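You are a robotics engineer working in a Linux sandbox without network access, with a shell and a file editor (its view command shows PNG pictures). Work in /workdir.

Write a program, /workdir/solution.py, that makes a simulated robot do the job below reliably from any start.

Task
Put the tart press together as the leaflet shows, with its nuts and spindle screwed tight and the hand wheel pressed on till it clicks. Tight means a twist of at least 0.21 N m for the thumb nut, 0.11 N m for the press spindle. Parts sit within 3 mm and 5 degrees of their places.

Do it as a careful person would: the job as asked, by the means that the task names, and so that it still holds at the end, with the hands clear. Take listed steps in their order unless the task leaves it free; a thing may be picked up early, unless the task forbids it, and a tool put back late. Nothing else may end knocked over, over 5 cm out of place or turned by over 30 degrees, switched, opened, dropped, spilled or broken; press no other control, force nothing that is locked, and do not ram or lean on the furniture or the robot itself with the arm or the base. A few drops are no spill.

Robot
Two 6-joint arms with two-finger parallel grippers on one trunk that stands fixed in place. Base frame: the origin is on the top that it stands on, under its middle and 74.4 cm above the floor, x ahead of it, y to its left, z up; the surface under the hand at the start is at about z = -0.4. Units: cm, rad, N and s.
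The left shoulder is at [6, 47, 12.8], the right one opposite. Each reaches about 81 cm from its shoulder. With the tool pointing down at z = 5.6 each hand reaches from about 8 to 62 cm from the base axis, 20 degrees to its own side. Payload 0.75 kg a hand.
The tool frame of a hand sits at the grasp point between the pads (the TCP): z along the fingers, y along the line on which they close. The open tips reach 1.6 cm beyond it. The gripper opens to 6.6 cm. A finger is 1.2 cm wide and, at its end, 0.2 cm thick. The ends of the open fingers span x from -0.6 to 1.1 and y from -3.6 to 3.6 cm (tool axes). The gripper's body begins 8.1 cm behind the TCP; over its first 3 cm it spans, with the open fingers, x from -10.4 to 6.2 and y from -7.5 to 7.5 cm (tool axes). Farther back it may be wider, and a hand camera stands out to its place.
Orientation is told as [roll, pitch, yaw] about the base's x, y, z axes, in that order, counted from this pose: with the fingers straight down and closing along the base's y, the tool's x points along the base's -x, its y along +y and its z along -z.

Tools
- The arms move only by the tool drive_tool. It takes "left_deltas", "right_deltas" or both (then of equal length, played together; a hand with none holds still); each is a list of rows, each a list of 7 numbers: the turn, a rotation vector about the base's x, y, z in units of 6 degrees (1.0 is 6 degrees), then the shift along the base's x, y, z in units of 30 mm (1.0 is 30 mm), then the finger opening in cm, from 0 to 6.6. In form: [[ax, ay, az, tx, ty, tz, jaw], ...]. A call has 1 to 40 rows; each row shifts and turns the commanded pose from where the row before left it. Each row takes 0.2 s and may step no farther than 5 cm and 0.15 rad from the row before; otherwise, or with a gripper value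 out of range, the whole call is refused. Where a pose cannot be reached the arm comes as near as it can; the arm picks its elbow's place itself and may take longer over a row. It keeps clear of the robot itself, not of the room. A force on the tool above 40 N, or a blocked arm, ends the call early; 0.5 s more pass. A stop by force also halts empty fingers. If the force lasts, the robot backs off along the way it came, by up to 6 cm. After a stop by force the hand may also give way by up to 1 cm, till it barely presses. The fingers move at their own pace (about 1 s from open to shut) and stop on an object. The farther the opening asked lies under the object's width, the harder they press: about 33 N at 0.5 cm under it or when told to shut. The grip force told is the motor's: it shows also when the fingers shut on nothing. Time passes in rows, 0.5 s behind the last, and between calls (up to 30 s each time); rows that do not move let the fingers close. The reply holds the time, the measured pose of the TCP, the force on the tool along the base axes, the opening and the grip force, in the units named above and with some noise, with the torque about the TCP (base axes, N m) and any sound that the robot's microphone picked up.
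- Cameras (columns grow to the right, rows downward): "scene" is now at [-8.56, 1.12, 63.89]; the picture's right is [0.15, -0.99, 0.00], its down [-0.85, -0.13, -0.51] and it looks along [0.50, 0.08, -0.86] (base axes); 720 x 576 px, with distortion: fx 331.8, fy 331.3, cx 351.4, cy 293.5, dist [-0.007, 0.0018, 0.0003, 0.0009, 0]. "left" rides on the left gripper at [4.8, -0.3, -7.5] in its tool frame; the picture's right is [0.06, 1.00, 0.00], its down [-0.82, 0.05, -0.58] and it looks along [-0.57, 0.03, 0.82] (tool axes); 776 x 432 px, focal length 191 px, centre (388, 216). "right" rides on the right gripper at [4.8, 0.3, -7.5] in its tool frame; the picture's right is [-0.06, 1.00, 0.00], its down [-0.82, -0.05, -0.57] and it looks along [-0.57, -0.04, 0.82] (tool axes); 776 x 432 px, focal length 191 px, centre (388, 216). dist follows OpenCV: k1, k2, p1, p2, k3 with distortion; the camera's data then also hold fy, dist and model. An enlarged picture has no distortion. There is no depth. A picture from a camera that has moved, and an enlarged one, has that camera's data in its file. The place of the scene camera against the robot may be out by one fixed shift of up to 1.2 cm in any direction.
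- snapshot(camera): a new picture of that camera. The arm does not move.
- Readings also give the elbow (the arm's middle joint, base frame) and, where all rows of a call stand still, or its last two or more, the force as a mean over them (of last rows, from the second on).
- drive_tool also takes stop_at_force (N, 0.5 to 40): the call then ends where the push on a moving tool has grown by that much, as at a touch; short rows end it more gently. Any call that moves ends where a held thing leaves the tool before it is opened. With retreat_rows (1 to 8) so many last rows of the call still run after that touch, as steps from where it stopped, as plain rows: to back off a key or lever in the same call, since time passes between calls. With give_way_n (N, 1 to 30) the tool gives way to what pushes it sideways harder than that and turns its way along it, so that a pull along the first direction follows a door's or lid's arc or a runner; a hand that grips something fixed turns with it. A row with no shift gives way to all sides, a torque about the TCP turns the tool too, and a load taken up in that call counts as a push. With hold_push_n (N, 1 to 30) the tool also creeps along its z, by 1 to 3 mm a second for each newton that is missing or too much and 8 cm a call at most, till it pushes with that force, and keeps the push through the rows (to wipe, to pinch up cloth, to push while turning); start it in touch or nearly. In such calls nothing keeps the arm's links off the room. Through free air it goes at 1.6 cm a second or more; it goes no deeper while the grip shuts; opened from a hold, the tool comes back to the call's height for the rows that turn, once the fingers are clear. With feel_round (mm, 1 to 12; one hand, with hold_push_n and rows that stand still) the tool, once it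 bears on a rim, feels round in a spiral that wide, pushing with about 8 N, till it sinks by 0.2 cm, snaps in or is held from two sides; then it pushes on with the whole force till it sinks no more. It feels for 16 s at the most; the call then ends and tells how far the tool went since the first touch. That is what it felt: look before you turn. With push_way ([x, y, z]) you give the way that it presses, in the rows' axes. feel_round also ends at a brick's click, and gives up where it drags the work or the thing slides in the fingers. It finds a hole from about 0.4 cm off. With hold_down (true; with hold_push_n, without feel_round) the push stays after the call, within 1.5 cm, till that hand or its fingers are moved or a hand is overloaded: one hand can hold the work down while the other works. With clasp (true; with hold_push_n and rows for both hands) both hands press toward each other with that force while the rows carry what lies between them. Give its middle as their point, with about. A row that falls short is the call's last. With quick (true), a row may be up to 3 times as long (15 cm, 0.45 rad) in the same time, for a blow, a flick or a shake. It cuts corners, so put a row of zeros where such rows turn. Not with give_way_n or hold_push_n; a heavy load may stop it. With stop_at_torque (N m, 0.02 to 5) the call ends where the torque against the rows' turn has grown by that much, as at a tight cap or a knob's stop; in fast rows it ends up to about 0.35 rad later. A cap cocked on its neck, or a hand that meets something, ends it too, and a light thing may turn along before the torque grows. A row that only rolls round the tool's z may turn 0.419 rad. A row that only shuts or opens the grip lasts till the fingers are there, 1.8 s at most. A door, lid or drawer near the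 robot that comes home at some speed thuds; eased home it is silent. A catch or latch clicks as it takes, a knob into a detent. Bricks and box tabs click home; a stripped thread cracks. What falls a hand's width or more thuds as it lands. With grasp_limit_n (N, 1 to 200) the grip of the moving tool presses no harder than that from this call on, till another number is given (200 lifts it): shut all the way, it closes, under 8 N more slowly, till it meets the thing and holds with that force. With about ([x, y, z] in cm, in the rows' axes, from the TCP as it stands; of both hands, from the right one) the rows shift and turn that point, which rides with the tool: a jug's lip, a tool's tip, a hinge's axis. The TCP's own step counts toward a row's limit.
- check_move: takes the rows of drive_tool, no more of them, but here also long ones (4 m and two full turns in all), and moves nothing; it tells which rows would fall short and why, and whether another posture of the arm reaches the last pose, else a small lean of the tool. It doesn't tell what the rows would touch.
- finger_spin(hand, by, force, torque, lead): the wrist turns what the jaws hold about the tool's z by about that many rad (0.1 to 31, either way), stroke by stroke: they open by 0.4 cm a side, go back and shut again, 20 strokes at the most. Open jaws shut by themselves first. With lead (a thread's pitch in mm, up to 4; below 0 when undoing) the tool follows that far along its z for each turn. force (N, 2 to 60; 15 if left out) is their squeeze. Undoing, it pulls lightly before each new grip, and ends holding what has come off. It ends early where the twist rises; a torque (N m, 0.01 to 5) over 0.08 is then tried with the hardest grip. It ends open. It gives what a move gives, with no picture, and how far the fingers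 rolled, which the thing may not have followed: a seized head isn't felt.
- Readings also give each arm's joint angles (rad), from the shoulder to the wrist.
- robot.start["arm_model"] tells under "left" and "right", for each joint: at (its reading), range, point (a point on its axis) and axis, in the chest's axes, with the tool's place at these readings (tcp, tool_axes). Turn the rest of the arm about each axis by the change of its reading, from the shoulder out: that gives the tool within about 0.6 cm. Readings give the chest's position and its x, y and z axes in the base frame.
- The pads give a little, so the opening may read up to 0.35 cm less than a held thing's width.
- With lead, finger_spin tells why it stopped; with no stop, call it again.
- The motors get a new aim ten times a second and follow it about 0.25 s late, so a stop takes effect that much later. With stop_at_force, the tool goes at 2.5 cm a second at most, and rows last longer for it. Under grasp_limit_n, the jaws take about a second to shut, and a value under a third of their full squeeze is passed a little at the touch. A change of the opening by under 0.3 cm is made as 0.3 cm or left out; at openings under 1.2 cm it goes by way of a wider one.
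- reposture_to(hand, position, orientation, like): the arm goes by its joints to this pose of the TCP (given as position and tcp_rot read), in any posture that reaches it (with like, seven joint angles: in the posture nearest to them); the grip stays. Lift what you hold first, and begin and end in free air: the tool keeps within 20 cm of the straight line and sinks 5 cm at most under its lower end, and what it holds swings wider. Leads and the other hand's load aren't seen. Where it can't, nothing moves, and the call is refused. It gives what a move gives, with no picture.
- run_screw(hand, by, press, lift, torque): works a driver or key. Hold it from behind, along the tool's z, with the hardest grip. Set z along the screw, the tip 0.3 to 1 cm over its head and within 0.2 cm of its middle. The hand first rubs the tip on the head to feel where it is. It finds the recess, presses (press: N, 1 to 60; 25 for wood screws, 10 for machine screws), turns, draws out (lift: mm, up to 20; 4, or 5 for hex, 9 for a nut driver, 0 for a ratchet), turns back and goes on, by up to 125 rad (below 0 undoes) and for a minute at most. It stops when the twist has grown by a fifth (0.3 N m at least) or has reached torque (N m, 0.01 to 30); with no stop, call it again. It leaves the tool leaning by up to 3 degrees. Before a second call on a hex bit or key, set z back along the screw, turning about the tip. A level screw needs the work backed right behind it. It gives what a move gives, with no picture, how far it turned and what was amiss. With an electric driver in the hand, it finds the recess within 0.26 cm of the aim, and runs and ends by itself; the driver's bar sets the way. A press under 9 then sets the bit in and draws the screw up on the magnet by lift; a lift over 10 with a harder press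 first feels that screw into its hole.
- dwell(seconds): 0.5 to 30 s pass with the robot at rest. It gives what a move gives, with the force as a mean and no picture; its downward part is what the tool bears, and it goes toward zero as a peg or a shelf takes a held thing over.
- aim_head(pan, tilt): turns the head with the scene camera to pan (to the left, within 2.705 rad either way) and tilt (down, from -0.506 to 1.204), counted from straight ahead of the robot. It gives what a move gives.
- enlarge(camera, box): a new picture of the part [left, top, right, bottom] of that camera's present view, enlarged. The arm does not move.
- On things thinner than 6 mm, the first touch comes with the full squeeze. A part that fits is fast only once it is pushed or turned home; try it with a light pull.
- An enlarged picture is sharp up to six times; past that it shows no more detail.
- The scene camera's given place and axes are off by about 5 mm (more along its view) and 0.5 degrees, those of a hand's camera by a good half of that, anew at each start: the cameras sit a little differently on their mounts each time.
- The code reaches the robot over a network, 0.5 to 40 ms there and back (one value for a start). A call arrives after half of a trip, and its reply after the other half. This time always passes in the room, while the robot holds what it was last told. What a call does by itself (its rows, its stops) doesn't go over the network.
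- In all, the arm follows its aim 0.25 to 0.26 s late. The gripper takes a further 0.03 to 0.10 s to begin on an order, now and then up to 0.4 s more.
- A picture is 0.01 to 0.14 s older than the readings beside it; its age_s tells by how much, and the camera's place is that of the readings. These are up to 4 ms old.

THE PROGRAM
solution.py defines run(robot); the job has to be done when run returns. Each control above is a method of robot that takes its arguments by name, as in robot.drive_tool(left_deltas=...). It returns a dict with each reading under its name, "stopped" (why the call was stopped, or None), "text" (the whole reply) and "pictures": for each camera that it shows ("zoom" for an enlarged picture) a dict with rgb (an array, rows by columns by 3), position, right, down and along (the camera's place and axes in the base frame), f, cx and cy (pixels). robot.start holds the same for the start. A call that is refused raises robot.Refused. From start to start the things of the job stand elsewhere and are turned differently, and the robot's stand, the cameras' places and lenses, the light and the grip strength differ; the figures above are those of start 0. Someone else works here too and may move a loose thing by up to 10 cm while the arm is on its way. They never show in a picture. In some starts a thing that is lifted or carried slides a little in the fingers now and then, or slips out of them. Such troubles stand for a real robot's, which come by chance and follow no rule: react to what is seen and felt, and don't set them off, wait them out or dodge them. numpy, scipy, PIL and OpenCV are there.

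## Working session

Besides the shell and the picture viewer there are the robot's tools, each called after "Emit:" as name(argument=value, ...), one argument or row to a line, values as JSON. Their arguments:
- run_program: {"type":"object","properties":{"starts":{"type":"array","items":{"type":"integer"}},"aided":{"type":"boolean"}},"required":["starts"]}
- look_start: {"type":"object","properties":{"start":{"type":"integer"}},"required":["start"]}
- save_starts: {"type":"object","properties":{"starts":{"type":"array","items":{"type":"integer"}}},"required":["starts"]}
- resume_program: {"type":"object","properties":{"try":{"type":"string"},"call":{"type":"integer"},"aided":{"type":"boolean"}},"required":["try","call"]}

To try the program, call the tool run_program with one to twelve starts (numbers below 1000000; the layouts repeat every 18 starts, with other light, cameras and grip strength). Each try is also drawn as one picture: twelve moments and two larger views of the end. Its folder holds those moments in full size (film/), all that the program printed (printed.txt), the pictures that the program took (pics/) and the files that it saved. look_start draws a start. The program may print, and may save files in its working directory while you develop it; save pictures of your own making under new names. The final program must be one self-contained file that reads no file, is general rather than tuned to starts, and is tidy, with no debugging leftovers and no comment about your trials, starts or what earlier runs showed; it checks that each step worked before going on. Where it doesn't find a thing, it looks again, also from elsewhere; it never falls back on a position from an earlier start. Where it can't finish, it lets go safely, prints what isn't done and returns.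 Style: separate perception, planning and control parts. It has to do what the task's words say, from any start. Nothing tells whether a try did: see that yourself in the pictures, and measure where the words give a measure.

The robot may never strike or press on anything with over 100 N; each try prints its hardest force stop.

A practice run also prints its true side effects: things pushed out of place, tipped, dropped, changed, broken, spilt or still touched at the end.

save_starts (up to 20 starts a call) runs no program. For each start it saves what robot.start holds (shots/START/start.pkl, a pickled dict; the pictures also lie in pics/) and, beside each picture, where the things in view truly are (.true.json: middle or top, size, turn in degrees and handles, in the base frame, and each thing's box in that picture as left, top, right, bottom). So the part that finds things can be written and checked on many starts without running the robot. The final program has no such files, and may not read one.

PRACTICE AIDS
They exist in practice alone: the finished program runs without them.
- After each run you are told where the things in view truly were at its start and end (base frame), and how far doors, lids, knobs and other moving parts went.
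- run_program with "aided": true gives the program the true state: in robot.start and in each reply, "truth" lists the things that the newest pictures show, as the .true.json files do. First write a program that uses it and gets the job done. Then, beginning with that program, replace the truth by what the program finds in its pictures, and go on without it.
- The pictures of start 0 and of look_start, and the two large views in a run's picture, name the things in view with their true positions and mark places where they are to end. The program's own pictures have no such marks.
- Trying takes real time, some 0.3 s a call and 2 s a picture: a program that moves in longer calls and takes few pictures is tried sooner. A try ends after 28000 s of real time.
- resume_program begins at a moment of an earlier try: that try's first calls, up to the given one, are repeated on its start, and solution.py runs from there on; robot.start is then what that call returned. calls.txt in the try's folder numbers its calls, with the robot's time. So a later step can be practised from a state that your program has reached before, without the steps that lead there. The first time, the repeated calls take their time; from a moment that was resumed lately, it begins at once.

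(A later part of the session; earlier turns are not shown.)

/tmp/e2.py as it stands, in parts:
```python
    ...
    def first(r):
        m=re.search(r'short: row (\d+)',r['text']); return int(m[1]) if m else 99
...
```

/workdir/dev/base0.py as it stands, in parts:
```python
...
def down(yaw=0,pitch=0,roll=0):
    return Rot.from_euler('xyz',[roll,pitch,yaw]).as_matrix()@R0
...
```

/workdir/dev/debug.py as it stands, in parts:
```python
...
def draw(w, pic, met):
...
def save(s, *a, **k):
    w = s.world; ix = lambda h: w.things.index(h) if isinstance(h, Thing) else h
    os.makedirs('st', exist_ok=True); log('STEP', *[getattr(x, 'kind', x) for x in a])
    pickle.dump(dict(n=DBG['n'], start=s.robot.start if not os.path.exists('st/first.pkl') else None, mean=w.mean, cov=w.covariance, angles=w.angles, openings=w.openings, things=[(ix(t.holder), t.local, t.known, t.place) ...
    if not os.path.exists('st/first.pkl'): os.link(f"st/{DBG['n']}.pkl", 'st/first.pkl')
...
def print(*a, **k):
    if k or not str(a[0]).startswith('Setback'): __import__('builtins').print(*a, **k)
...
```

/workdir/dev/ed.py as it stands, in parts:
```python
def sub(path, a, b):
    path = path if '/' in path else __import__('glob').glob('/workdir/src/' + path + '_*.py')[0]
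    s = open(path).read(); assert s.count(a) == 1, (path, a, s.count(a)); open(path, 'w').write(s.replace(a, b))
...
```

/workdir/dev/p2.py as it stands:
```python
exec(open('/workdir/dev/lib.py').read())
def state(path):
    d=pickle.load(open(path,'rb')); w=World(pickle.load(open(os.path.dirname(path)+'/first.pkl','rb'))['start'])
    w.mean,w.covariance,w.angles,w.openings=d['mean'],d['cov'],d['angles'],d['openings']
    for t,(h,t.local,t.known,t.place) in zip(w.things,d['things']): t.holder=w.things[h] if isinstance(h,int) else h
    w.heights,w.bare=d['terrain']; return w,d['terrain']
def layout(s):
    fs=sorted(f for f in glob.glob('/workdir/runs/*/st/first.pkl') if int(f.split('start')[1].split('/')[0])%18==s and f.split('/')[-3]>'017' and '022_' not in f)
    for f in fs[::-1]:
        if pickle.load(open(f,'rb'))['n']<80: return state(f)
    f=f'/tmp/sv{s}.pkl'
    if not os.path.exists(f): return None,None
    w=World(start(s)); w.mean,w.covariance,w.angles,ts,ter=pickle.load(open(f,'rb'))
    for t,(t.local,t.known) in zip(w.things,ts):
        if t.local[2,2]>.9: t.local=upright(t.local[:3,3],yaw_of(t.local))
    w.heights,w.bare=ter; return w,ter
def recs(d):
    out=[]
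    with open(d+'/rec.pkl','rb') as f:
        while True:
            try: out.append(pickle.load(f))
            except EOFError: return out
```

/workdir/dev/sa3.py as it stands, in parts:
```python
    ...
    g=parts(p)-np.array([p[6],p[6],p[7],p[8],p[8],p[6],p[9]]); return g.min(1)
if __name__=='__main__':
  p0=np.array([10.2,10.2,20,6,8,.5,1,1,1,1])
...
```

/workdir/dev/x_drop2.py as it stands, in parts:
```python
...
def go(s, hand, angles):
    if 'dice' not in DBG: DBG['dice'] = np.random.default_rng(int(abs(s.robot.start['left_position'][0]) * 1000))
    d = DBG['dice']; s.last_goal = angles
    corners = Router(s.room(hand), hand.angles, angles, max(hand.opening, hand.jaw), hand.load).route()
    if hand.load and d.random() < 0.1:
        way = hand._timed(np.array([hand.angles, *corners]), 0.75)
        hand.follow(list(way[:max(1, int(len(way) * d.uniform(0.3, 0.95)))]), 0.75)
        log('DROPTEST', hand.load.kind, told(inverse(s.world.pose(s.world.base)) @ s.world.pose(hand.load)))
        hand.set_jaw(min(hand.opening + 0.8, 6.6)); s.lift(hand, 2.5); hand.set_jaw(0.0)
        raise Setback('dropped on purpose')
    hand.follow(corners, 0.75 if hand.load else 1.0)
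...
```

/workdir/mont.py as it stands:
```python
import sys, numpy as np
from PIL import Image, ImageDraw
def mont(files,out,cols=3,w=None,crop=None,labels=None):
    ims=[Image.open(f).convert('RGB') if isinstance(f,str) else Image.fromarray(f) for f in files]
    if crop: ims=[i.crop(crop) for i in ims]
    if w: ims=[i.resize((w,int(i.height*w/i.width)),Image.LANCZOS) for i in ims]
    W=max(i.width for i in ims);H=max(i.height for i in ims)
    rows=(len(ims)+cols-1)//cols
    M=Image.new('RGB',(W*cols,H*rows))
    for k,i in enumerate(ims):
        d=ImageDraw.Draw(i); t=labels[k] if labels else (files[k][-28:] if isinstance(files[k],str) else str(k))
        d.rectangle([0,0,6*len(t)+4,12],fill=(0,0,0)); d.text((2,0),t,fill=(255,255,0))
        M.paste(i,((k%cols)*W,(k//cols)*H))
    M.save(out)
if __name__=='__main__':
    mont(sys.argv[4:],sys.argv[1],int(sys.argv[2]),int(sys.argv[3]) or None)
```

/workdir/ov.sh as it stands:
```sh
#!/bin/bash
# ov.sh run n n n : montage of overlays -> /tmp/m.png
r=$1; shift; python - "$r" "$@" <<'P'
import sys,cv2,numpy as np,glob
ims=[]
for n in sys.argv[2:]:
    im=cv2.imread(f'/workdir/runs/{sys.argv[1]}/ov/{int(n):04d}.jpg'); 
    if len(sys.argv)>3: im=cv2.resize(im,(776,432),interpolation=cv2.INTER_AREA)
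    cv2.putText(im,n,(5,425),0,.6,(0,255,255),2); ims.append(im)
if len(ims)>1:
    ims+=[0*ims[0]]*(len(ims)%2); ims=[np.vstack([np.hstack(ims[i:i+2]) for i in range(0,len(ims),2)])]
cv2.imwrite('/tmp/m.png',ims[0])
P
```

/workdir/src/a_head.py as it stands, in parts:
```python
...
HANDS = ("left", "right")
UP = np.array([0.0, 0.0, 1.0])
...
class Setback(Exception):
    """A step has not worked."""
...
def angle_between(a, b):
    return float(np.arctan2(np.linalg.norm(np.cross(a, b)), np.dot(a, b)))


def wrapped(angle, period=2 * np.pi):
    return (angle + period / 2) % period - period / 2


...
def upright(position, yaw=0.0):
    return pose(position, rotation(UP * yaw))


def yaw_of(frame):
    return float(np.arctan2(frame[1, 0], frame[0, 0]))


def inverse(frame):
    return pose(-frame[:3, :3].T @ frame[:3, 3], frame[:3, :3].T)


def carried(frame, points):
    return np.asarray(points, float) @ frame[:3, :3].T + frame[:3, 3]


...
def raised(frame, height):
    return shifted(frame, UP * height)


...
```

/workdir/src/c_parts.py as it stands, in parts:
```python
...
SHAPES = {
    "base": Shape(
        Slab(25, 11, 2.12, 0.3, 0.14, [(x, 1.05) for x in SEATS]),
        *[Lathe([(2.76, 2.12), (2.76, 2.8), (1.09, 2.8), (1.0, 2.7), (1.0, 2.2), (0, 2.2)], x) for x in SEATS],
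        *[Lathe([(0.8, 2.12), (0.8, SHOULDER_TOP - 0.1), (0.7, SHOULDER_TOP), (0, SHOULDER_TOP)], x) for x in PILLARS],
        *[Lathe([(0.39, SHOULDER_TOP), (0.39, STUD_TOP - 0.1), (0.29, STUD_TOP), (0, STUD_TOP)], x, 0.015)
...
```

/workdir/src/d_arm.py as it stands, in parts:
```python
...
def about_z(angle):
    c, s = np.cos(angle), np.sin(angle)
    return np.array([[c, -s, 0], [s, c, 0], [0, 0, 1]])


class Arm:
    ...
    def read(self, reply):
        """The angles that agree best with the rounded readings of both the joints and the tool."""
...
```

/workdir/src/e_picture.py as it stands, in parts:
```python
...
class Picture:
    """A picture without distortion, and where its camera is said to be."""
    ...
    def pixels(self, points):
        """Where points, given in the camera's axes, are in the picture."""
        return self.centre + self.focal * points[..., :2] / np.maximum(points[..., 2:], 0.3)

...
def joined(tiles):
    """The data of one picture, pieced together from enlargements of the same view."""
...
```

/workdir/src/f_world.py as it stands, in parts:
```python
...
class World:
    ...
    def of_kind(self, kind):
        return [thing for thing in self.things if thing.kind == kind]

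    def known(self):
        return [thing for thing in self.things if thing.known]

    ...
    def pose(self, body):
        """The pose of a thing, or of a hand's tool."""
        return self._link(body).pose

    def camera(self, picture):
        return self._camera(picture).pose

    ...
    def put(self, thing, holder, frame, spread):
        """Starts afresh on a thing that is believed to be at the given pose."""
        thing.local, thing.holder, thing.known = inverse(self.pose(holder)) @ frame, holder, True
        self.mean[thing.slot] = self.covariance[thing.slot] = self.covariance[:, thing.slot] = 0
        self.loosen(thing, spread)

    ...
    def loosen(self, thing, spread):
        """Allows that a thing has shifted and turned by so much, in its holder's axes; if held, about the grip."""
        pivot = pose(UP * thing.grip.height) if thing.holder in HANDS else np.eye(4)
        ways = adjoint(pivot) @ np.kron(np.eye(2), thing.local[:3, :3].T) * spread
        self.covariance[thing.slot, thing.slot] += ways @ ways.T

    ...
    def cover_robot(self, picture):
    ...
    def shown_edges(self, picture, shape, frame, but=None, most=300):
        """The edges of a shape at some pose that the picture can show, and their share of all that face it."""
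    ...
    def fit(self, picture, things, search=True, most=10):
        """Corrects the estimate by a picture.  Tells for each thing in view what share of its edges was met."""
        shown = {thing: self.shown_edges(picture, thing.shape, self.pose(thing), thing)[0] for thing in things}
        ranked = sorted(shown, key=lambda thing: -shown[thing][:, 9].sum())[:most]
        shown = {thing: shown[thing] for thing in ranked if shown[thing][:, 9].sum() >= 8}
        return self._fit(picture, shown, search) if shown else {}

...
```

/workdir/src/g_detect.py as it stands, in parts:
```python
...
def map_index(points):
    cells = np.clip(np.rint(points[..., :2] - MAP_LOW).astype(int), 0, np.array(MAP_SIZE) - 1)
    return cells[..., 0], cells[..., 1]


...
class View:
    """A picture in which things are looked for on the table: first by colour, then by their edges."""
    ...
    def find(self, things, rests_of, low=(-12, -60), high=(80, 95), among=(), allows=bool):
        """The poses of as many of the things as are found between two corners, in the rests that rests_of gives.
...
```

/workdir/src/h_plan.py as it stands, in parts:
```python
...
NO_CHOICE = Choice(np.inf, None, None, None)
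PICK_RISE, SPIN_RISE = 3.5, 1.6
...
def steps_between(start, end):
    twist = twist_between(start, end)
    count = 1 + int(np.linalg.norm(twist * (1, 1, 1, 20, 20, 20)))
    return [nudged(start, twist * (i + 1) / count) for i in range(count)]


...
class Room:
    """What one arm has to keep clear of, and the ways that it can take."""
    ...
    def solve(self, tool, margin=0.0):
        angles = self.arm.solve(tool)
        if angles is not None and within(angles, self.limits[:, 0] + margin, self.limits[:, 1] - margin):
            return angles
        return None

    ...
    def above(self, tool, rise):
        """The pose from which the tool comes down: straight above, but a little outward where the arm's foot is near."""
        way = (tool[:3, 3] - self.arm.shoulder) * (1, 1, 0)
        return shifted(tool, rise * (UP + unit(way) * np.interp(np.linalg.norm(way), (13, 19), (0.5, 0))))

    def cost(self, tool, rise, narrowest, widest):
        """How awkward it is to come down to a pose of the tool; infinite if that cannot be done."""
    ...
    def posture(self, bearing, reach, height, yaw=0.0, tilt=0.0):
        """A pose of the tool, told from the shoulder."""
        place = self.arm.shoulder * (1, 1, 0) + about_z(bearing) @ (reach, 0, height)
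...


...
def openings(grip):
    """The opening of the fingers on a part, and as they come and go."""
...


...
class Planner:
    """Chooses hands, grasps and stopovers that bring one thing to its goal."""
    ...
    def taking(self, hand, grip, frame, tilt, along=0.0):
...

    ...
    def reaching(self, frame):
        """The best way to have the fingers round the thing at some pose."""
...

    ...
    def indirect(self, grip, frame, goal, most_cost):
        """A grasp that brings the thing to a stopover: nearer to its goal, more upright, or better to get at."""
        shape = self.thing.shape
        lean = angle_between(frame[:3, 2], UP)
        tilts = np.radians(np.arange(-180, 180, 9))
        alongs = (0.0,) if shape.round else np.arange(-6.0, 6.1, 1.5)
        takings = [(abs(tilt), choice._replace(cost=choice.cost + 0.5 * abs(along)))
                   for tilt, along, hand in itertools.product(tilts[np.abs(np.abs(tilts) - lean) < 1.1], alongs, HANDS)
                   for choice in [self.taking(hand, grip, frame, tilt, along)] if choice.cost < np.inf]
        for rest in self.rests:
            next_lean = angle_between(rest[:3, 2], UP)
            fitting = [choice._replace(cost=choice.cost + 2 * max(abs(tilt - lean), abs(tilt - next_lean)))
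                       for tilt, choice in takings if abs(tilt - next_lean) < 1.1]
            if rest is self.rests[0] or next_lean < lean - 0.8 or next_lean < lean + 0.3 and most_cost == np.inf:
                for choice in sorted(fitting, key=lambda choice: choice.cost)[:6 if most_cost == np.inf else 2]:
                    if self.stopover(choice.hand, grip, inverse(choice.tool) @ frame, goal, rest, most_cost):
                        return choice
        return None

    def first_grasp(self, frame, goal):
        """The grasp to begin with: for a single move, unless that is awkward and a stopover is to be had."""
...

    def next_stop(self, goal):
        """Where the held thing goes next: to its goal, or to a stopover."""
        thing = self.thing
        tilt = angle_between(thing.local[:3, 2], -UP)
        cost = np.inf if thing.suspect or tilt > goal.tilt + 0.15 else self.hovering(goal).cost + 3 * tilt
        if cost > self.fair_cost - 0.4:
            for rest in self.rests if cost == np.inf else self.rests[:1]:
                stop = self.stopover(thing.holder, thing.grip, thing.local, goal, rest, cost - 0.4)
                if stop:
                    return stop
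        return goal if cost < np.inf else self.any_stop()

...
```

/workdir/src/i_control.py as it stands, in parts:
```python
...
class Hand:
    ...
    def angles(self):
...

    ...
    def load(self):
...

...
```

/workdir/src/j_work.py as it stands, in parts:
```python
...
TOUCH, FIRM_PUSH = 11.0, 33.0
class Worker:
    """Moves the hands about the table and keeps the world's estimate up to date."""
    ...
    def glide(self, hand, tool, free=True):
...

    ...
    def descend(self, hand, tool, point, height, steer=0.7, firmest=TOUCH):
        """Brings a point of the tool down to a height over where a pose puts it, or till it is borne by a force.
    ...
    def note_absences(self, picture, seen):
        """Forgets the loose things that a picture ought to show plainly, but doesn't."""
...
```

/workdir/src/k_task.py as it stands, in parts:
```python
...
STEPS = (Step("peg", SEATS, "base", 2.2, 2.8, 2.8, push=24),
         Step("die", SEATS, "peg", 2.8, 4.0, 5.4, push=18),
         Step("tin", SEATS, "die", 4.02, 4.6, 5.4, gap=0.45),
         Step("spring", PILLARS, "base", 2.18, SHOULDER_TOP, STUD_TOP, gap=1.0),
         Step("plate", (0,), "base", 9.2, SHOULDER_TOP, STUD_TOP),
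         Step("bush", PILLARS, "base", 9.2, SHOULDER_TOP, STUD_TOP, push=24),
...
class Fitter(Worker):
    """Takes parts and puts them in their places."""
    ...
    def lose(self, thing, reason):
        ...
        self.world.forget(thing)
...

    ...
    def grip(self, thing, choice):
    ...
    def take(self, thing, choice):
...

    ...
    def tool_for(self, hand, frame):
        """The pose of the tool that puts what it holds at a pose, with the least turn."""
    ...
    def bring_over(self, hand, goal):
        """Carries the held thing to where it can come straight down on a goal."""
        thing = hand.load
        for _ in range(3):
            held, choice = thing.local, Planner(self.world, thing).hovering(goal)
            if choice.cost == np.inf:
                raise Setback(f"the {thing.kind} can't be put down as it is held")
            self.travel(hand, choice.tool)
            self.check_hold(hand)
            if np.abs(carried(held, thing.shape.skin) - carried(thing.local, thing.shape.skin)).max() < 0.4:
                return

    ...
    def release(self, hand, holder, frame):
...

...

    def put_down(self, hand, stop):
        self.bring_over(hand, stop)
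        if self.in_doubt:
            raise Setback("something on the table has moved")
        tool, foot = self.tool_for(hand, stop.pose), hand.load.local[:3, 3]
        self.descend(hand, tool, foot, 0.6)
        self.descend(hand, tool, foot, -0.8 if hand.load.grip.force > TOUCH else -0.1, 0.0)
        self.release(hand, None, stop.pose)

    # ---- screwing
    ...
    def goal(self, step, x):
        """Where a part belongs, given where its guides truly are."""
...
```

```bash
cd /workdir && cat dev/ed.py && python - <<'E'
exec(open('/workdir/dev/ed.py').read())
sub('h', "alongs = (0.0,) if shape.round else np.arange(-6.0, 6.1, 1.5)", "alongs = (0.0,) if shape.round else (0.0, -1.5, 1.5)")
sub('h', '''    def next_stop(self, goal):''', '''    def slides(self, frame):
        """The poses to which the thing can slide on the table without pushing anything, the nearest first."""
        def gap(at):
            skin = carried(at, shape.skin[::4])
            return min(room.tree.query(skin, distance_upper_bound=2)[0].min(), 1.5) - room.heights[map_index(skin)].max()

        shape, room = self.thing.shape, self.rooms["left"]
        moves = itertools.product(range(-12, 13, 2), range(-12, 13, 2), np.linspace(-0.9, 0.9, 7))
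        least = gap(frame) - 0.1
        for x, y, turn in sorted(moves, key=lambda move: np.linalg.norm(np.multiply(move, (1, 1, shape.bound)))):
            end = pose(frame[:3, 3] + (x, y, 0), about_z(turn) @ frame[:3, :3])
            if self.bare[map_index(end[:3, 3])] and gap(end) > 1.4 and all(gap(at) > least for at in steps_between(frame, end)):
                yield end

    def sliding(self, frame):
        """A grasp off the middle of a long thing, and where to slide it so that its middle can be gripped."""
        alongs = np.linspace(-0.75, 0.75, 12) * self.thing.shape.bound
        takings = sorted((choice._replace(cost=choice.cost + 2 * abs(tilt) + 0.1 * abs(along))
                          for tilt, along, hand in itertools.product(np.radians(range(-36, 37, 9)), alongs, HANDS)
                          for choice in [self.taking(hand, self.usual, frame, tilt, along)] if choice.cost < np.inf),
                         key=lambda choice: choice.cost)
        for end in self.slides(frame) if takings else ():
            for choice in takings[:8] if self.reaching(end).cost < 1.5 else ():
                tools = steps_between(choice.tool, end @ inverse(frame) @ choice.tool)
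                if all(self.rooms[choice.hand].cost(tool, PICK_RISE, *openings(self.usual)) < choice.cost for tool in tools):
                    return choice, end
        return NO_CHOICE, None

    def next_stop(self, goal):''')
sub('k', '''    def put_down(self, hand, stop):
        self.bring_over(hand, stop)
        if self.in_doubt:
            raise Setback("something on the table has moved")
        tool, foot = self.tool_for(hand, stop.pose), hand.load.local[:3, 3]
        self.descend(hand, tool, foot, 0.6)
        self.descend(hand, tool, foot, -0.8 if hand.load.grip.force > TOUCH else -0.1, 0.0)
        self.release(hand, None, stop.pose)
''', '''    def lower(self, hand, frame):
        tool, foot = self.tool_for(hand, frame), hand.load.local[:3, 3]
        self.descend(hand, tool, foot, 0.6)
        self.descend(hand, tool, foot, -0.8 if hand.load.grip.force > TOUCH else -0.1, 0.0)
        self.release(hand, None, frame)

    def put_down(self, hand, stop):
        self.bring_over(hand, stop)
        if self.in_doubt:
            raise Setback("something on the table has moved")
        self.lower(hand, stop.pose)

    def slide(self, thing):
        """Draws a long thing into the open by one end.  It stays low, because the other end may swing down."""
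        choice, end = Planner(self.world, thing).sliding(self.world.pose(thing))
        if choice.cost == np.inf:
            self.lose(thing, "offers no grasp")
        hand = self.grip(thing, choice)
        thing.suspect = True
        self.glide(hand, self.room(hand).above(hand.tool, 1.0), free=False)
        self.glide(hand, raised(self.tool_for(hand, end), 1.0), free=False)
        self.lower(hand, end)
''')
sub('k', '''            if choice.cost == np.inf:
                self.lose(thing, "offers no grasp")
            self.take(thing, choice)
''', '''            if choice.cost == np.inf:
                self.slide(thing)
                return
            self.take(thing, choice)
''')
sub('h', "alongs = np.linspace(-0.75, 0.75, 12) * self.thing.shape.bound", "alongs = np.linspace(-0.75, 0.75, 12 * (not self.thing.shape.round)) * self.thing.shape.bound")
E
cat > dev/sl.py <<'E'
exec(open('/workdir/dev/p2.py').read())
for f in sorted(glob.glob('/workdir/runs/0[34]*/st/first.pkl')):
    s=int(f.split('start')[1].split('/')[0])
    if s%18 not in map(int,sys.argv[1:]) or pickle.load(open(f,'rb'))['n']>80: continue
    w,_=state(f)
    for k in ('plate','bar','bridge'):
        t=w.of_kind(k)[0]
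        if not t.known: continue
        step=[x for x in STEPS if x.kind==k][0]; F=Fitter.__new__(Fitter); F.world=w
        p=Planner(w,t); t0=time.time(); c=p.first_grasp(w.pose(t),F.goal(step,0))
        if c.cost<np.inf:
            al=(inverse(w.pose(t))@carried(c.tool,[0,0,1.2]).tolist().__add__([1]))[0]
            if abs(al)>.8 or c.cost>3: print(f.split('/')[3],s%18,k,'grasp',round(c.cost,1),round(al,1))
            continue
        c,e=p.sliding(w.pose(t))
        print(f.split('/')[3],s%18,k,'slide',round(c.cost,1),e is not None and ((inverse(w.pose(t))@c.tool)[0,3].round(1),np.degrees(angle_between(-c.tool[:3,2],UP)).round(),(e-w.pose(t))[:2,3].round(1),round(wrapped(yaw_of(e)-yaw_of(w.pose(t))),2),round(p.first_grasp(e,F.goal(step,0)).cost,1)),f'{time.time()-t0:.0f}s',flush=True)
E
python dev/sl.py $(seq 0 17) 2>&1 | sed 's/np.float64//g'
```

```text
def sub(path, a, b):
    path = path if '/' in path else __import__('glob').glob('/workdir/src/' + path + '_*.py')[0]
    s = open(path).read(); assert s.count(a) == 1, (path, a, s.count(a)); open(path, 'w').write(s.replace(a, b))
def between(path, a, b, new):
    """replace from the start of a up to (not including) b"""
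    path = path if '/' in path else __import__('glob').glob('/workdir/src/' + path + '_*.py')[0]
    s = open(path).read(); assert s.count(a) == 1, (path, a, s.count(a)); i = s.index(a); j = s.index(b, i + 1) if b else len(s)
    open(path, 'w').write(s[:i] + new + s[j:])
032_start20 2 plate grasp 2.4 -1.7
032_start32 14 plate slide 1.6 ((7.2), (9.0), array([2., 2.]), -0.3, (2.3)) 2s
032_start33 15 plate slide 1.7 ((-9.3), (9.0), array([ 0., -4.]), 0.0, (1.3)) 1s
032_start35 17 plate grasp 5.5 1.3
036_start32 14 plate slide 1.6 ((7.2), (9.0), array([2., 2.]), -0.3, (2.3)) 2s
036_start33 15 plate slide 1.7 ((-9.3), (9.0), array([ 0., -4.]), 0.0, (1.3)) 1s
036_start35 17 plate grasp 5.7 1.3
037_start50 14 plate slide 1.5 ((8.6), (0.0), array([2., 2.]), -0.3, (2.0)) 2s
037_start53 17 plate grasp 4.8 1.3
039_start50 14 plate slide 1.5 ((8.6), (0.0), array([2., 2.]), -0.3, (1.6)) 2s
039_start51 15 plate slide 1.7 ((-9.3), (9.0), array([ 0., -4.]), 0.0, (1.5)) 1s
039_start53 17 plate grasp 5.2 1.3
042_start69 15 plate slide 1.7 ((-9.3), (9.0), array([ 0., -4.]), 0.0, (1.4)) 1s
042_start71 17 plate grasp 4.9 1.3
043_start86 14 plate slide 2.9 ((8.6), (0.0), array([4., 2.]), -0.3, (1.2)) 2s
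044_start86 14 plate slide 2.8 ((8.6), (0.0), array([4., 2.]), -0.3, (1.2)) 2s
045_start86 14 plate slide 3.0 ((8.6), (0.0), array([4., 2.]), -0.3, (1.2)) 3s
046_start69 15 plate slide 1.7 ((-9.3), (9.0), array([ 0., -4.]), 0.0, (1.2)) 1s
047_start86 14 plate slide 3.0 ((8.6), (0.0), array([4., 2.]), -0.3, (1.2)) 3s
```

```bash
cd /workdir && sed -n '/^class Shape/,$p' src/b_shapes.py; sed -n '1,58p' src/c_parts.py; ls runs/047_start88/st runs/047_start86/st runs/046_start69/st | tr '\n' ' '; ./ov.sh 047_start88 606
```

```text
class Shape:
    """A rigid thing made of lathes and slabs, standing on z = 0."""

    def __init__(self, *solids, reversible=False):
        self.solids, self.reversible = solids, reversible
        skin = np.concatenate([solid.skin(0.7) for solid in solids])
        self.skin = skin[np.unique(np.round(skin / 0.35), axis=0, return_index=True)[1]]
        self.height = float(skin[:, 2].max())
        self.radius = float(np.hypot(skin[:, 0], skin[:, 1]).max())
        self.middle = UP * self.height / 2
        self.bound = float(np.linalg.norm(skin - self.middle, axis=1).max())
        self.round = all(isinstance(solid, Lathe) for solid in solids)

    def tipped(self, roll):
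        """The pose in which it touches a table with its middle over the origin, rolled by some angle."""
        turn = rotation((-roll, 0, 0))
        return pose((0, -turn[1] @ self.middle, -(self.skin @ turn[2]).min()), turn)

    def rests(self):
        """The poses in which it can lie on a table; first the most upright."""
        hull = cv2.approxPolyDP(cv2.convexHull(self.skin[:, 1:].astype(np.float32)), 0.06, True)[:, 0]
        balance, rests = self.skin[:, 1:].mean(0), [np.eye(4)]
        for a, b in zip(hull, np.roll(hull, -1, 0)):
            along = unit(b - a)
            roll = np.arctan2(along[1], along[0])
            if (roll > 0.3 or roll < -3.1) and (b - a) @ along > 0.7 and min((balance - a) @ along, (b - balance) @ along) > -0.4:
                rests.append(self.tipped(roll))
        rests = sorted(rests, key=lambda rest: -rest[2, 2])[:len(rests) - self.reversible]
        stands = self.skin[self.skin[:, 2] < 0.05, 1].max() > 0.1 * self.height
        return rests if stands else rests[1:2]

    def edges(self, eye, spacing):
        return np.concatenate([solid.edges(eye, spacing) for solid in self.solids])

    def hides(self, points, eye):
        ray = eye - points
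        t = np.clip(((self.middle - points) * ray).sum(1) / (ray * ray).sum(1), 0, 1)
        near = np.flatnonzero(np.linalg.norm(points + t[:, None] * ray - self.middle, axis=1) < self.bound)
        hidden = np.zeros(len(points), bool)
        for solid in self.solids:
            if len(near):
                hit = solid.hides(points[near], eye)
                hidden[near[hit]] = True
                near = near[~hit]
        return hidden


def bore(x, radius, low, high, chamfer):
    """The wall of a hole with chamfered mouths."""
    return Lathe([(radius + chamfer, high), (radius, high - chamfer), (radius, low + chamfer),
                  (radius + chamfer, low)], x)


# ======================================================================
# The kit
# ======================================================================

PILLARS, SEATS = (-9.7, 9.7), (-3.7, 3.7)
SHOULDER_TOP, STUD_TOP = 14.05, 16.7


def drilled(length, width, height, holes, chamfer=0.08):
    slab = Slab(length, width, height, 0.64, 0.02, [(x, radius + chamfer + 0.02) for x, radius in holes])
    return [slab] + [bore(x, radius, 0, height, chamfer) for x, radius in holes]


SHAPES = {
    "base": Shape(
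        Slab(25, 11, 2.12, 0.3, 0.14, [(x, 1.05) for x in SEATS]),
        *[Lathe([(2.76, 2.12), (2.76, 2.8), (1.09, 2.8), (1.0, 2.7), (1.0, 2.2), (0, 2.2)], x) for x in SEATS],
        *[Lathe([(0.8, 2.12), (0.8, SHOULDER_TOP - 0.1), (0.7, SHOULDER_TOP), (0, SHOULDER_TOP)], x) for x in PILLARS],
        *[Lathe([(0.39, SHOULDER_TOP), (0.39, STUD_TOP - 0.1), (0.29, STUD_TOP), (0, STUD_TOP)], x, 0.015)
          for x in PILLARS]),
    "peg": Shape(Lathe([(0, 0), (0.8, 0), (0.94, 0.14), (0.94, 1.64), (0.8, 1.78), (0, 1.78)]), reversible=True),
    "die": Shape(Lathe([(1.0, 0), (2.72, 0), (2.8, 0.08), (2.8, 2.57), (2.76, 2.61), (2.44, 2.61), (1.7, 1.22),
                        (1.14, 1.22), (1.0, 1.08), (1.0, 0)])),
    "tin": Shape(Lathe([(0, 0), (1.6, 0), (2.66, 2.07), (1.55, 0.08), (0, 0.08)], rough=0.06)),
    "spring": Shape(Lathe([(0.95, 0), (1.25, 0), (1.4, 0.15), (1.4, 6.75), (1.25, 6.9), (1.1, 6.9), (0.95, 6.75),
                           (0.95, 0)], rough=0.05, creases=False), reversible=True),
    "plate": Shape(*drilled(23.22, 5.62, 1.2, [(x, 1.22) for x in PILLARS] + [(x, 2.22) for x in SEATS]),
                   reversible=True),
    "bush": Shape(Lathe([(0.85, 0), (0.95, 0), (1.04, 0.1), (1.04, 1.2), (1.45, 1.2), (1.45, 2.2), (0.95, 2.2),
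                         (0.85, 2.1), (0.85, 0)])),
    "punch": Shape(Lathe([(0, 0), (1.39, 0), (2.15, 1.7), (2.15, 3.52), (2.6, 3.52), (2.6, 4.52), (0.6, 4.52),
                          (0.6, 5.4), (0.5, 5.5), (0, 5.5)])),
    "bar": Shape(*drilled(11.01, 2.81, 1.2, [(x, 0.67) for x in SEATS]), reversible=True),
    "bridge": Shape(*drilled(23.21, 3.61, 1.6, [(x, 0.45) for x in PILLARS]),
                    Lathe([(1.5, 1.6), (1.5, 2.34), (1.44, 2.4), (0.74, 2.4), (0.64, 2.3), (0.64, 1.6)])),
    "nut": Shape(Lathe([(0, 0), (0.9, 0), (0.9, 0.35), (1.46, 0.35), (1.46, 1.57), (0, 1.57)], rough=0.05),
                 Lathe([(0.46, 1.58), (0.38, 1.575)])),
    "spindle": Shape(Lathe([(0, 0), (0.46, 0), (0.56, 0.1), (0.56, 4.4)], rough=0.04),
                     Lathe([(0, 4.4), (1.39, 4.4), (1.39, 5.8), (0, 5.8)], rough=0.02),
                     Lathe([(0.5, 5.8), (0.5, 6.9), (0.4, 7.0), (0, 7.0)])),
    "wheel": Shape(Lathe([(0, 0), (1.37, 0), (1.37, 1.5)]),
                   Lathe([(0, 1.5), (2.76, 1.5), (2.76, 2.4), (2.46, 2.7), (1.95, 2.7), (1.75, 2.33), (0, 2.33)],
                         rough=0.05)),
    "block": Shape(*drilled(6.02, 6.02, 2.9, [(0, 0.7)])),
    "leaflet": Shape(Board(41.75, 30.2, np.pi / 6, np.linspace(0.92, 27.3, 4), np.linspace(-20.18, 20.18, 6)),
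                     Board(41.75, 18, np.pi / 2)),
}

COUNTS = {"leaflet": 1, "base": 1, "peg": 2, "die": 2, "tin": 2, "spring": 2, "plate": 1, "bush": 2, "punch": 2,
          "bar": 1, "bridge": 1, "nut": 2, "spindle": 1, "wheel": 1, "block": 1}
COLOURS = {"leaflet": "printed", "base": "green", "peg": "blue", "die": "yellow", "tin": "metal", "spring": "yellow",
           "plate": "pale", "bush": "dark", "punch": "pale", "bar": "blue", "bridge": "green", "nut": "dark",
           "spindle": "metal", "wheel": "red", "block": "brown"}

# Where a part is gripped: its width there, the height of that place, how far the fingertips go past it, the squeeze,
# how far it is apt to tilt in the fingers, and how much wider these open as they come and go.
Grip = collections.namedtuple("Grip", "width height depth force tilt slack", defaults=(0.02, 1.3))
HARDEST = 200
runs/046_start69/st: 116.pkl 142.pkl 168.pkl 194.pkl 220.pkl 246.pkl 272.pkl 298.pkl 324.pkl 350.pkl 36.pkl 376.pkl 402.pkl 428.pkl 90.pkl first.pkl  runs/047_start86/st: 139.pkl 174.pkl 238.pkl 263.pkl 30.pkl 319.pkl 360.pkl 400.pkl 417.pkl 421.pkl 428.pkl 446.pkl 472.pkl 498.pkl 524.pkl 550.pkl 563.pkl 589.pkl 615.pkl 641.pkl 667.pkl 693.pkl 85.pkl first.pkl  runs/047_start88/st: 104.pkl 111.pkl 227.pkl 246.pkl 290.pkl 30.pkl 353.pkl 410.pkl 467.pkl 509.pkl 581.pkl 599.pkl 627.pkl 658.pkl 671.pkl 684.pkl 713.pkl 742.pkl 771.pkl 800.pkl 829.pkl 858.pkl 86.pkl 887.pkl 916.pkl 945.pkl first.pkl 
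```

View /tmp/m.png

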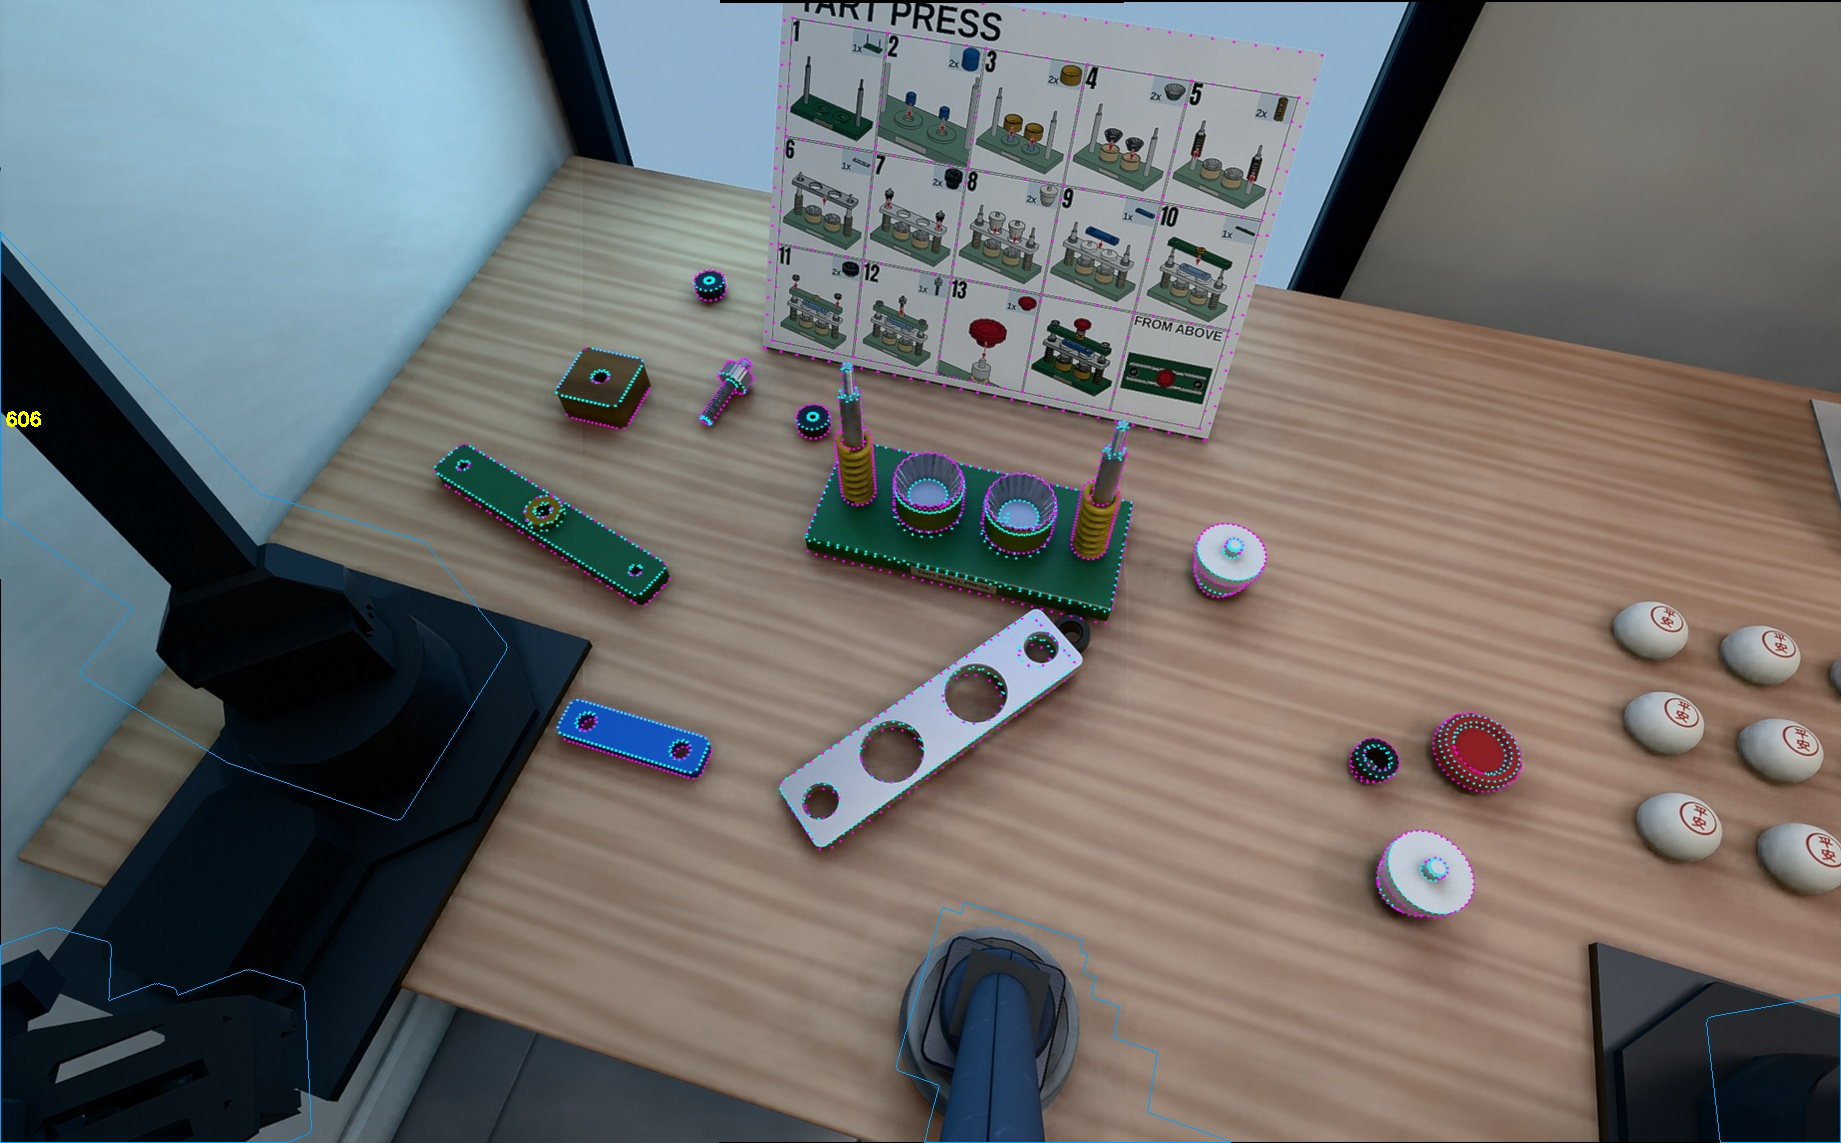

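```bash
cd /workdir && cat dev/lib.py; ls -t dev/*.py | head -12; ls runs/047_start86/pics | sed -n '1,4p;150,175p' | tr '\n' ' '; grep -l "joined" dev/*.py | xargs ls -t | head -3
```

```text
import os,glob,json,pickle,sys,time
os.environ['OMP_NUM_THREADS']='1';os.environ['OPENBLAS_NUM_THREADS']='1'
for _f in sorted(glob.glob('/workdir/src/*.py')): exec(compile(open(_f).read(),_f,'exec'))
sys.path.insert(0,'/workdir')
from mont import mont
from PIL import Image
np.set_printoptions(suppress=True,linewidth=200,precision=2)
NAMES={'tart press base':'base','centring peg':'peg','cup die':'die'}
def kind_of(n):
    for k,w in (('base','base'),('peg','peg'),('die','die'),('tin','tin'),('spring','spring'),('plate','plate'),('bush','bush'),('bar','bar'),('bridge','bridge'),('punch','punch'),('nut','nut'),('spindle','spindle'),('wheel','wheel'),('block','block')):
        if w in n.split(): return k
def load(f):
    d=json.load(open(f[:-4]+'.json')); d['rgb']=np.array(Image.open(f).convert('RGB')); return d
def start(s): return pickle.load(open(f'/workdir/shots/{s}/start.pkl','rb'))
def setstate(w,r):
    for h in HANDS: w.arm_moved(h,w.arms[h].solve(read_tool(r,h)),r[h+'_grip_width'])
def draw(w,pic,things=None,met={},scale=1,cover=True):
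    im=pic.rgb.copy()
    if cover:
        c=cv2.findContours(pic.covered,cv2.RETR_LIST,cv2.CHAIN_APPROX_SIMPLE)[0]; cv2.drawContours(im,c,-1,(0,160,255),1)
    if scale!=1: im=cv2.resize(im,None,fx=scale,fy=scale,interpolation=cv2.INTER_CUBIC if scale>1 else cv2.INTER_AREA)
    back=inverse(w.camera(pic))
    for t in things or w.known():
        e=w.shown_edges(pic,t.shape,w.pose(t),t)[0]
        if not len(e): continue
        px=(pic.pixels(carried(back@w.pose(t),e[:,:3]))+.5)*scale-.5
        for p,k in zip(px,e[:,9]): cv2.circle(im,tuple(np.rint(p*8).astype(int)),5,(255,0,255) if k==1 else (0,255,255),-1,cv2.LINE_AA,3)
        if t in met: cv2.putText(im,f'{t.kind} {met[t]:.2f}',(int(px[:,0].min()),int(px[:,1].min())-3),0,.42,(0,0,0),3); cv2.putText(im,f'{t.kind} {met[t]:.2f}',(int(px[:,0].min()),int(px[:,1].min())-3),0,.42,(255,255,255),1)
    return im
def truth_pose(t): return upright([*t['centre'][:2],0],np.radians(t['yaw']))
dev/sl.py
dev/ls.py
dev/x_plate.py
dev/debug.py
dev/x_drop2.py
dev/x_undo.py
dev/ih.py
dev/pp.py
dev/sp.py
dev/rl.py
dev/x_nut.py
dev/x_top.py
000_left.json 000_left.png 000_right.json 000_right.png 457_zoom.png 466_zoom.json 466_zoom.png 467_zoom.json 467_zoom.png 468_zoom.json 468_zoom.png 469_zoom.json 469_zoom.png 470_zoom.json 470_zoom.png 471_zoom.json 471_zoom.png 472_zoom.json 472_zoom.png 474_zoom.json 474_zoom.png 475_zoom.json 475_zoom.png 476_zoom.json 476_zoom.png 477_zoom.json 477_zoom.png 478_zoom.json 478_zoom.png 481_left.json dev/t8.py
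dev/t7.py
dev/t6.py
```

```bash
cd /workdir && cat > dev/pr.py <<'E'
exec(open('/workdir/dev/p2.py').read())
def mosaics(run):
    fs=sorted(glob.glob(f'/workdir/runs/{run}/pics/*_zoom.json'),key=lambda f:int(os.path.basename(f).split('_')[0]))
    fs=[f for f in fs if json.load(open(f))['position'][2]>55]
    return [fs[i:i+6] for i in range(0,len(fs),6)]
def told(T): return np.r_[T[:3, 3], np.degrees(np.arcsin(T[2,:2])), np.degrees(yaw_of(T))].round(1)
if __name__=='__main__':
  for run,st,k in (('047_start86',421,1),('047_start88',599,-1),('046_start69',90,-1)):
    w,_=state(f'/workdir/runs/{run}/st/{st}.pkl'); F=Fitter.__new__(Fitter); F.world=w
    for h in HANDS:
        r=Room(w,h); w.angles[h]=r.solve(r.posture(Worker.REST_BEARINGS[h],30,23))
    pic=w.cover_robot(Picture('scene',joined([load(f[:-5]+'.png') for f in mosaics(run)[k]])))
    loose=[t for t in w.known() if t.holder is None]; F.note_absences(pic,w.fit(pic,loose,most=30))
    v=View(w,pic); t=w.of_kind('plate')[0]
    for f in v.find([t],lambda k:SHAPES[k].rests).values():
        w.put(t,None,upright(f.pose[:3,3],yaw_of(f.pose)),np.zeros(6)); print(run,round(f.score,2),told(t.local))
        for i in range(4):
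            w.loosen(t,(1,1,1,.2,.2,.1)); m=w.fit(pic,[t],search=False); print('  ',round(m[t],2),told(t.local))
    press=[x for x in w.known() if x.holder is w.base]
    print({x.kind+str(x.place):(round(m,2),round(w.shown_edges(pic,x.shape,w.pose(x),x)[1],2)) for x,m in w.fit(pic,press,most=30).items()})
E
python dev/pr.py 2>&1 | sed 's/np.float64//g'
```

```text
047_start86 0.7 [ 79.1 -11.    2.8   0.    0.  173.4]
   0.43 [ 79.8 -10.8   2.6  -0.8  -0.9 174.7]
   0.52 [ 79.9 -10.3   2.5  -0.4  -3.  175.5]
   0.5 [ 80.8 -10.2   2.   -1.1  -2.7 174.1]
   0.58 [ 82.2 -10.3   0.9  -2.9   6.4 172.3]
{'die3.7': ((0.78), (0.59)), 'die-3.7': ((0.93), (0.55)), 'spring-9.7': ((0.94), (0.93)), 'spring9.7': ((0.9), (0.93)), 'tin-3.7': ((0.93), (0.85)), 'tin3.7': ((0.95), (0.86))}
047_start88 0.79 [ 17.5   9.2   0.    0.    0.  144.5]
   0.88 [ 17.2   9.    1.1  -4.1  -0.5 143.1]
   0.89 [ 17.2   8.9   1.2  -5.2  -0.1 142.7]
   0.9 [ 17.2   8.9   1.2  -5.2  -0.2 142.8]
   0.9 [ 17.2   8.9   1.2  -5.2  -0.2 142.7]
{'die3.7': ((0.79), (0.56)), 'die-3.7': ((0.82), (0.52)), 'spring-9.7': ((0.93), (0.93)), 'spring9.7': ((0.91), (0.93)), 'tin3.7': ((0.95), (0.85)), 'tin-3.7': ((0.95), (0.82))}
{}
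```

```bash
cd /workdir && sed -i "s/421,1)/421,-1)/" dev/pr.py && python dev/pr.py 2>&1 | sed 's/np.float64//g' | head -6; python - <<'E'
__name__='x'
exec(open('/workdir/dev/pr.py').read())
print([os.path.basename(m[0]) for m in mosaics('047_start86')])
E
grep -E "detect scene" runs/047_start86/log.txt | cut -c1-150 | head -12
```

```text
047_start86 0.71 [ 79.3 -11.    2.8   0.    0.  173.3]
   0.45 [ 79.3 -11.    2.8   0.    0.  173.3]
   0.45 [ 79.3 -11.    2.8   0.    0.  173.3]
   0.42 [ 81.3 -11.3   1.4  -0.8  -0.5 175.5]
   0.44 [ 82.6 -11.3  -0.1   1.4   0.1 176.1]
{'die3.7': ((0.78), (0.59)), 'die-3.7': ((0.93), (0.55)), 'spring-9.7': ((0.94), (0.93)), 'spring9.7': ((0.9), (0.93)), 'tin-3.7': ((0.93), (0.85)), 'tin3.7': ((0.95), (0.86))}
['005_zoom.json', '466_zoom.json', '472_zoom.json', '493_zoom.json', '521_zoom.json', '549_zoom.json', '576_zoom.json', '604_zoom.json', '618_zoom.json', '645_zoom.json', '672_zoom.json', '699_zoom.json', '726_zoom.json']
9|11 detect scene missing [] new leaflet[54.7 12.3]0.84 base[33.4 12.3]0.88 peg[23.4 17.1]0.92 peg[16.7 27.4]0.92 die[24.0 -14.4]0.87 die[23.0 -31.1]0
9|11 detect scene missing [] new
428|568 detect scene missing [] new plate[25.9 15.5]0.62
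428|568 detect scene missing [] new
434|568 detect scene missing ['plate'] new
434|568 detect scene missing ['plate'] new
453|654 detect scene missing ['plate'] new
453|654 detect scene missing ['plate'] new
479|742 detect scene missing ['plate'] new
479|742 detect scene missing ['plate'] new
505|830 detect scene missing ['plate'] new
505|830 detect scene missing ['plate'] new
```

```bash
cd /workdir && sed -i "s/SHAPES\[k\].rests).values/SHAPES[k].rests,high=(60,95)).values/" dev/pr.py && cat >> dev/pr.py <<'E'
    if '86' in run:
        im=draw(w,pic); c=pic.pixels(carried(inverse(w.camera(pic)),w.pose(w.base)[:3,3])).astype(int)
        Image.fromarray(cv2.resize(np.hstack([x[c[1]-130:c[1]+240,c[0]-230:c[0]+190] for x in (pic.rgb,im)]),None,fx=2,fy=2)).save('/tmp/m.png')
E
python dev/pr.py 2>&1 | sed 's/np.float64//g' | head -6
```

```text
047_start86 0.61 [26.  15.5  0.   0.   0.  70.8]
   0.9 [ 25.7  15.3   1.6   4.5 -19.5  71.6]
   0.88 [ 25.6  15.3   1.5   4.5 -19.5  71.5]
   0.88 [ 25.6  15.3   1.5   4.6 -19.4  71.5]
   0.88 [ 25.6  15.3   1.5   4.6 -19.4  71.5]
{'die3.7': ((0.78), (0.59)), 'die-3.7': ((0.93), (0.55)), 'spring-9.7': ((0.94), (0.93)), 'spring9.7': ((0.9), (0.93)), 'tin-3.7': ((0.93), (0.85)), 'tin3.7': ((0.95), (0.86))}
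```

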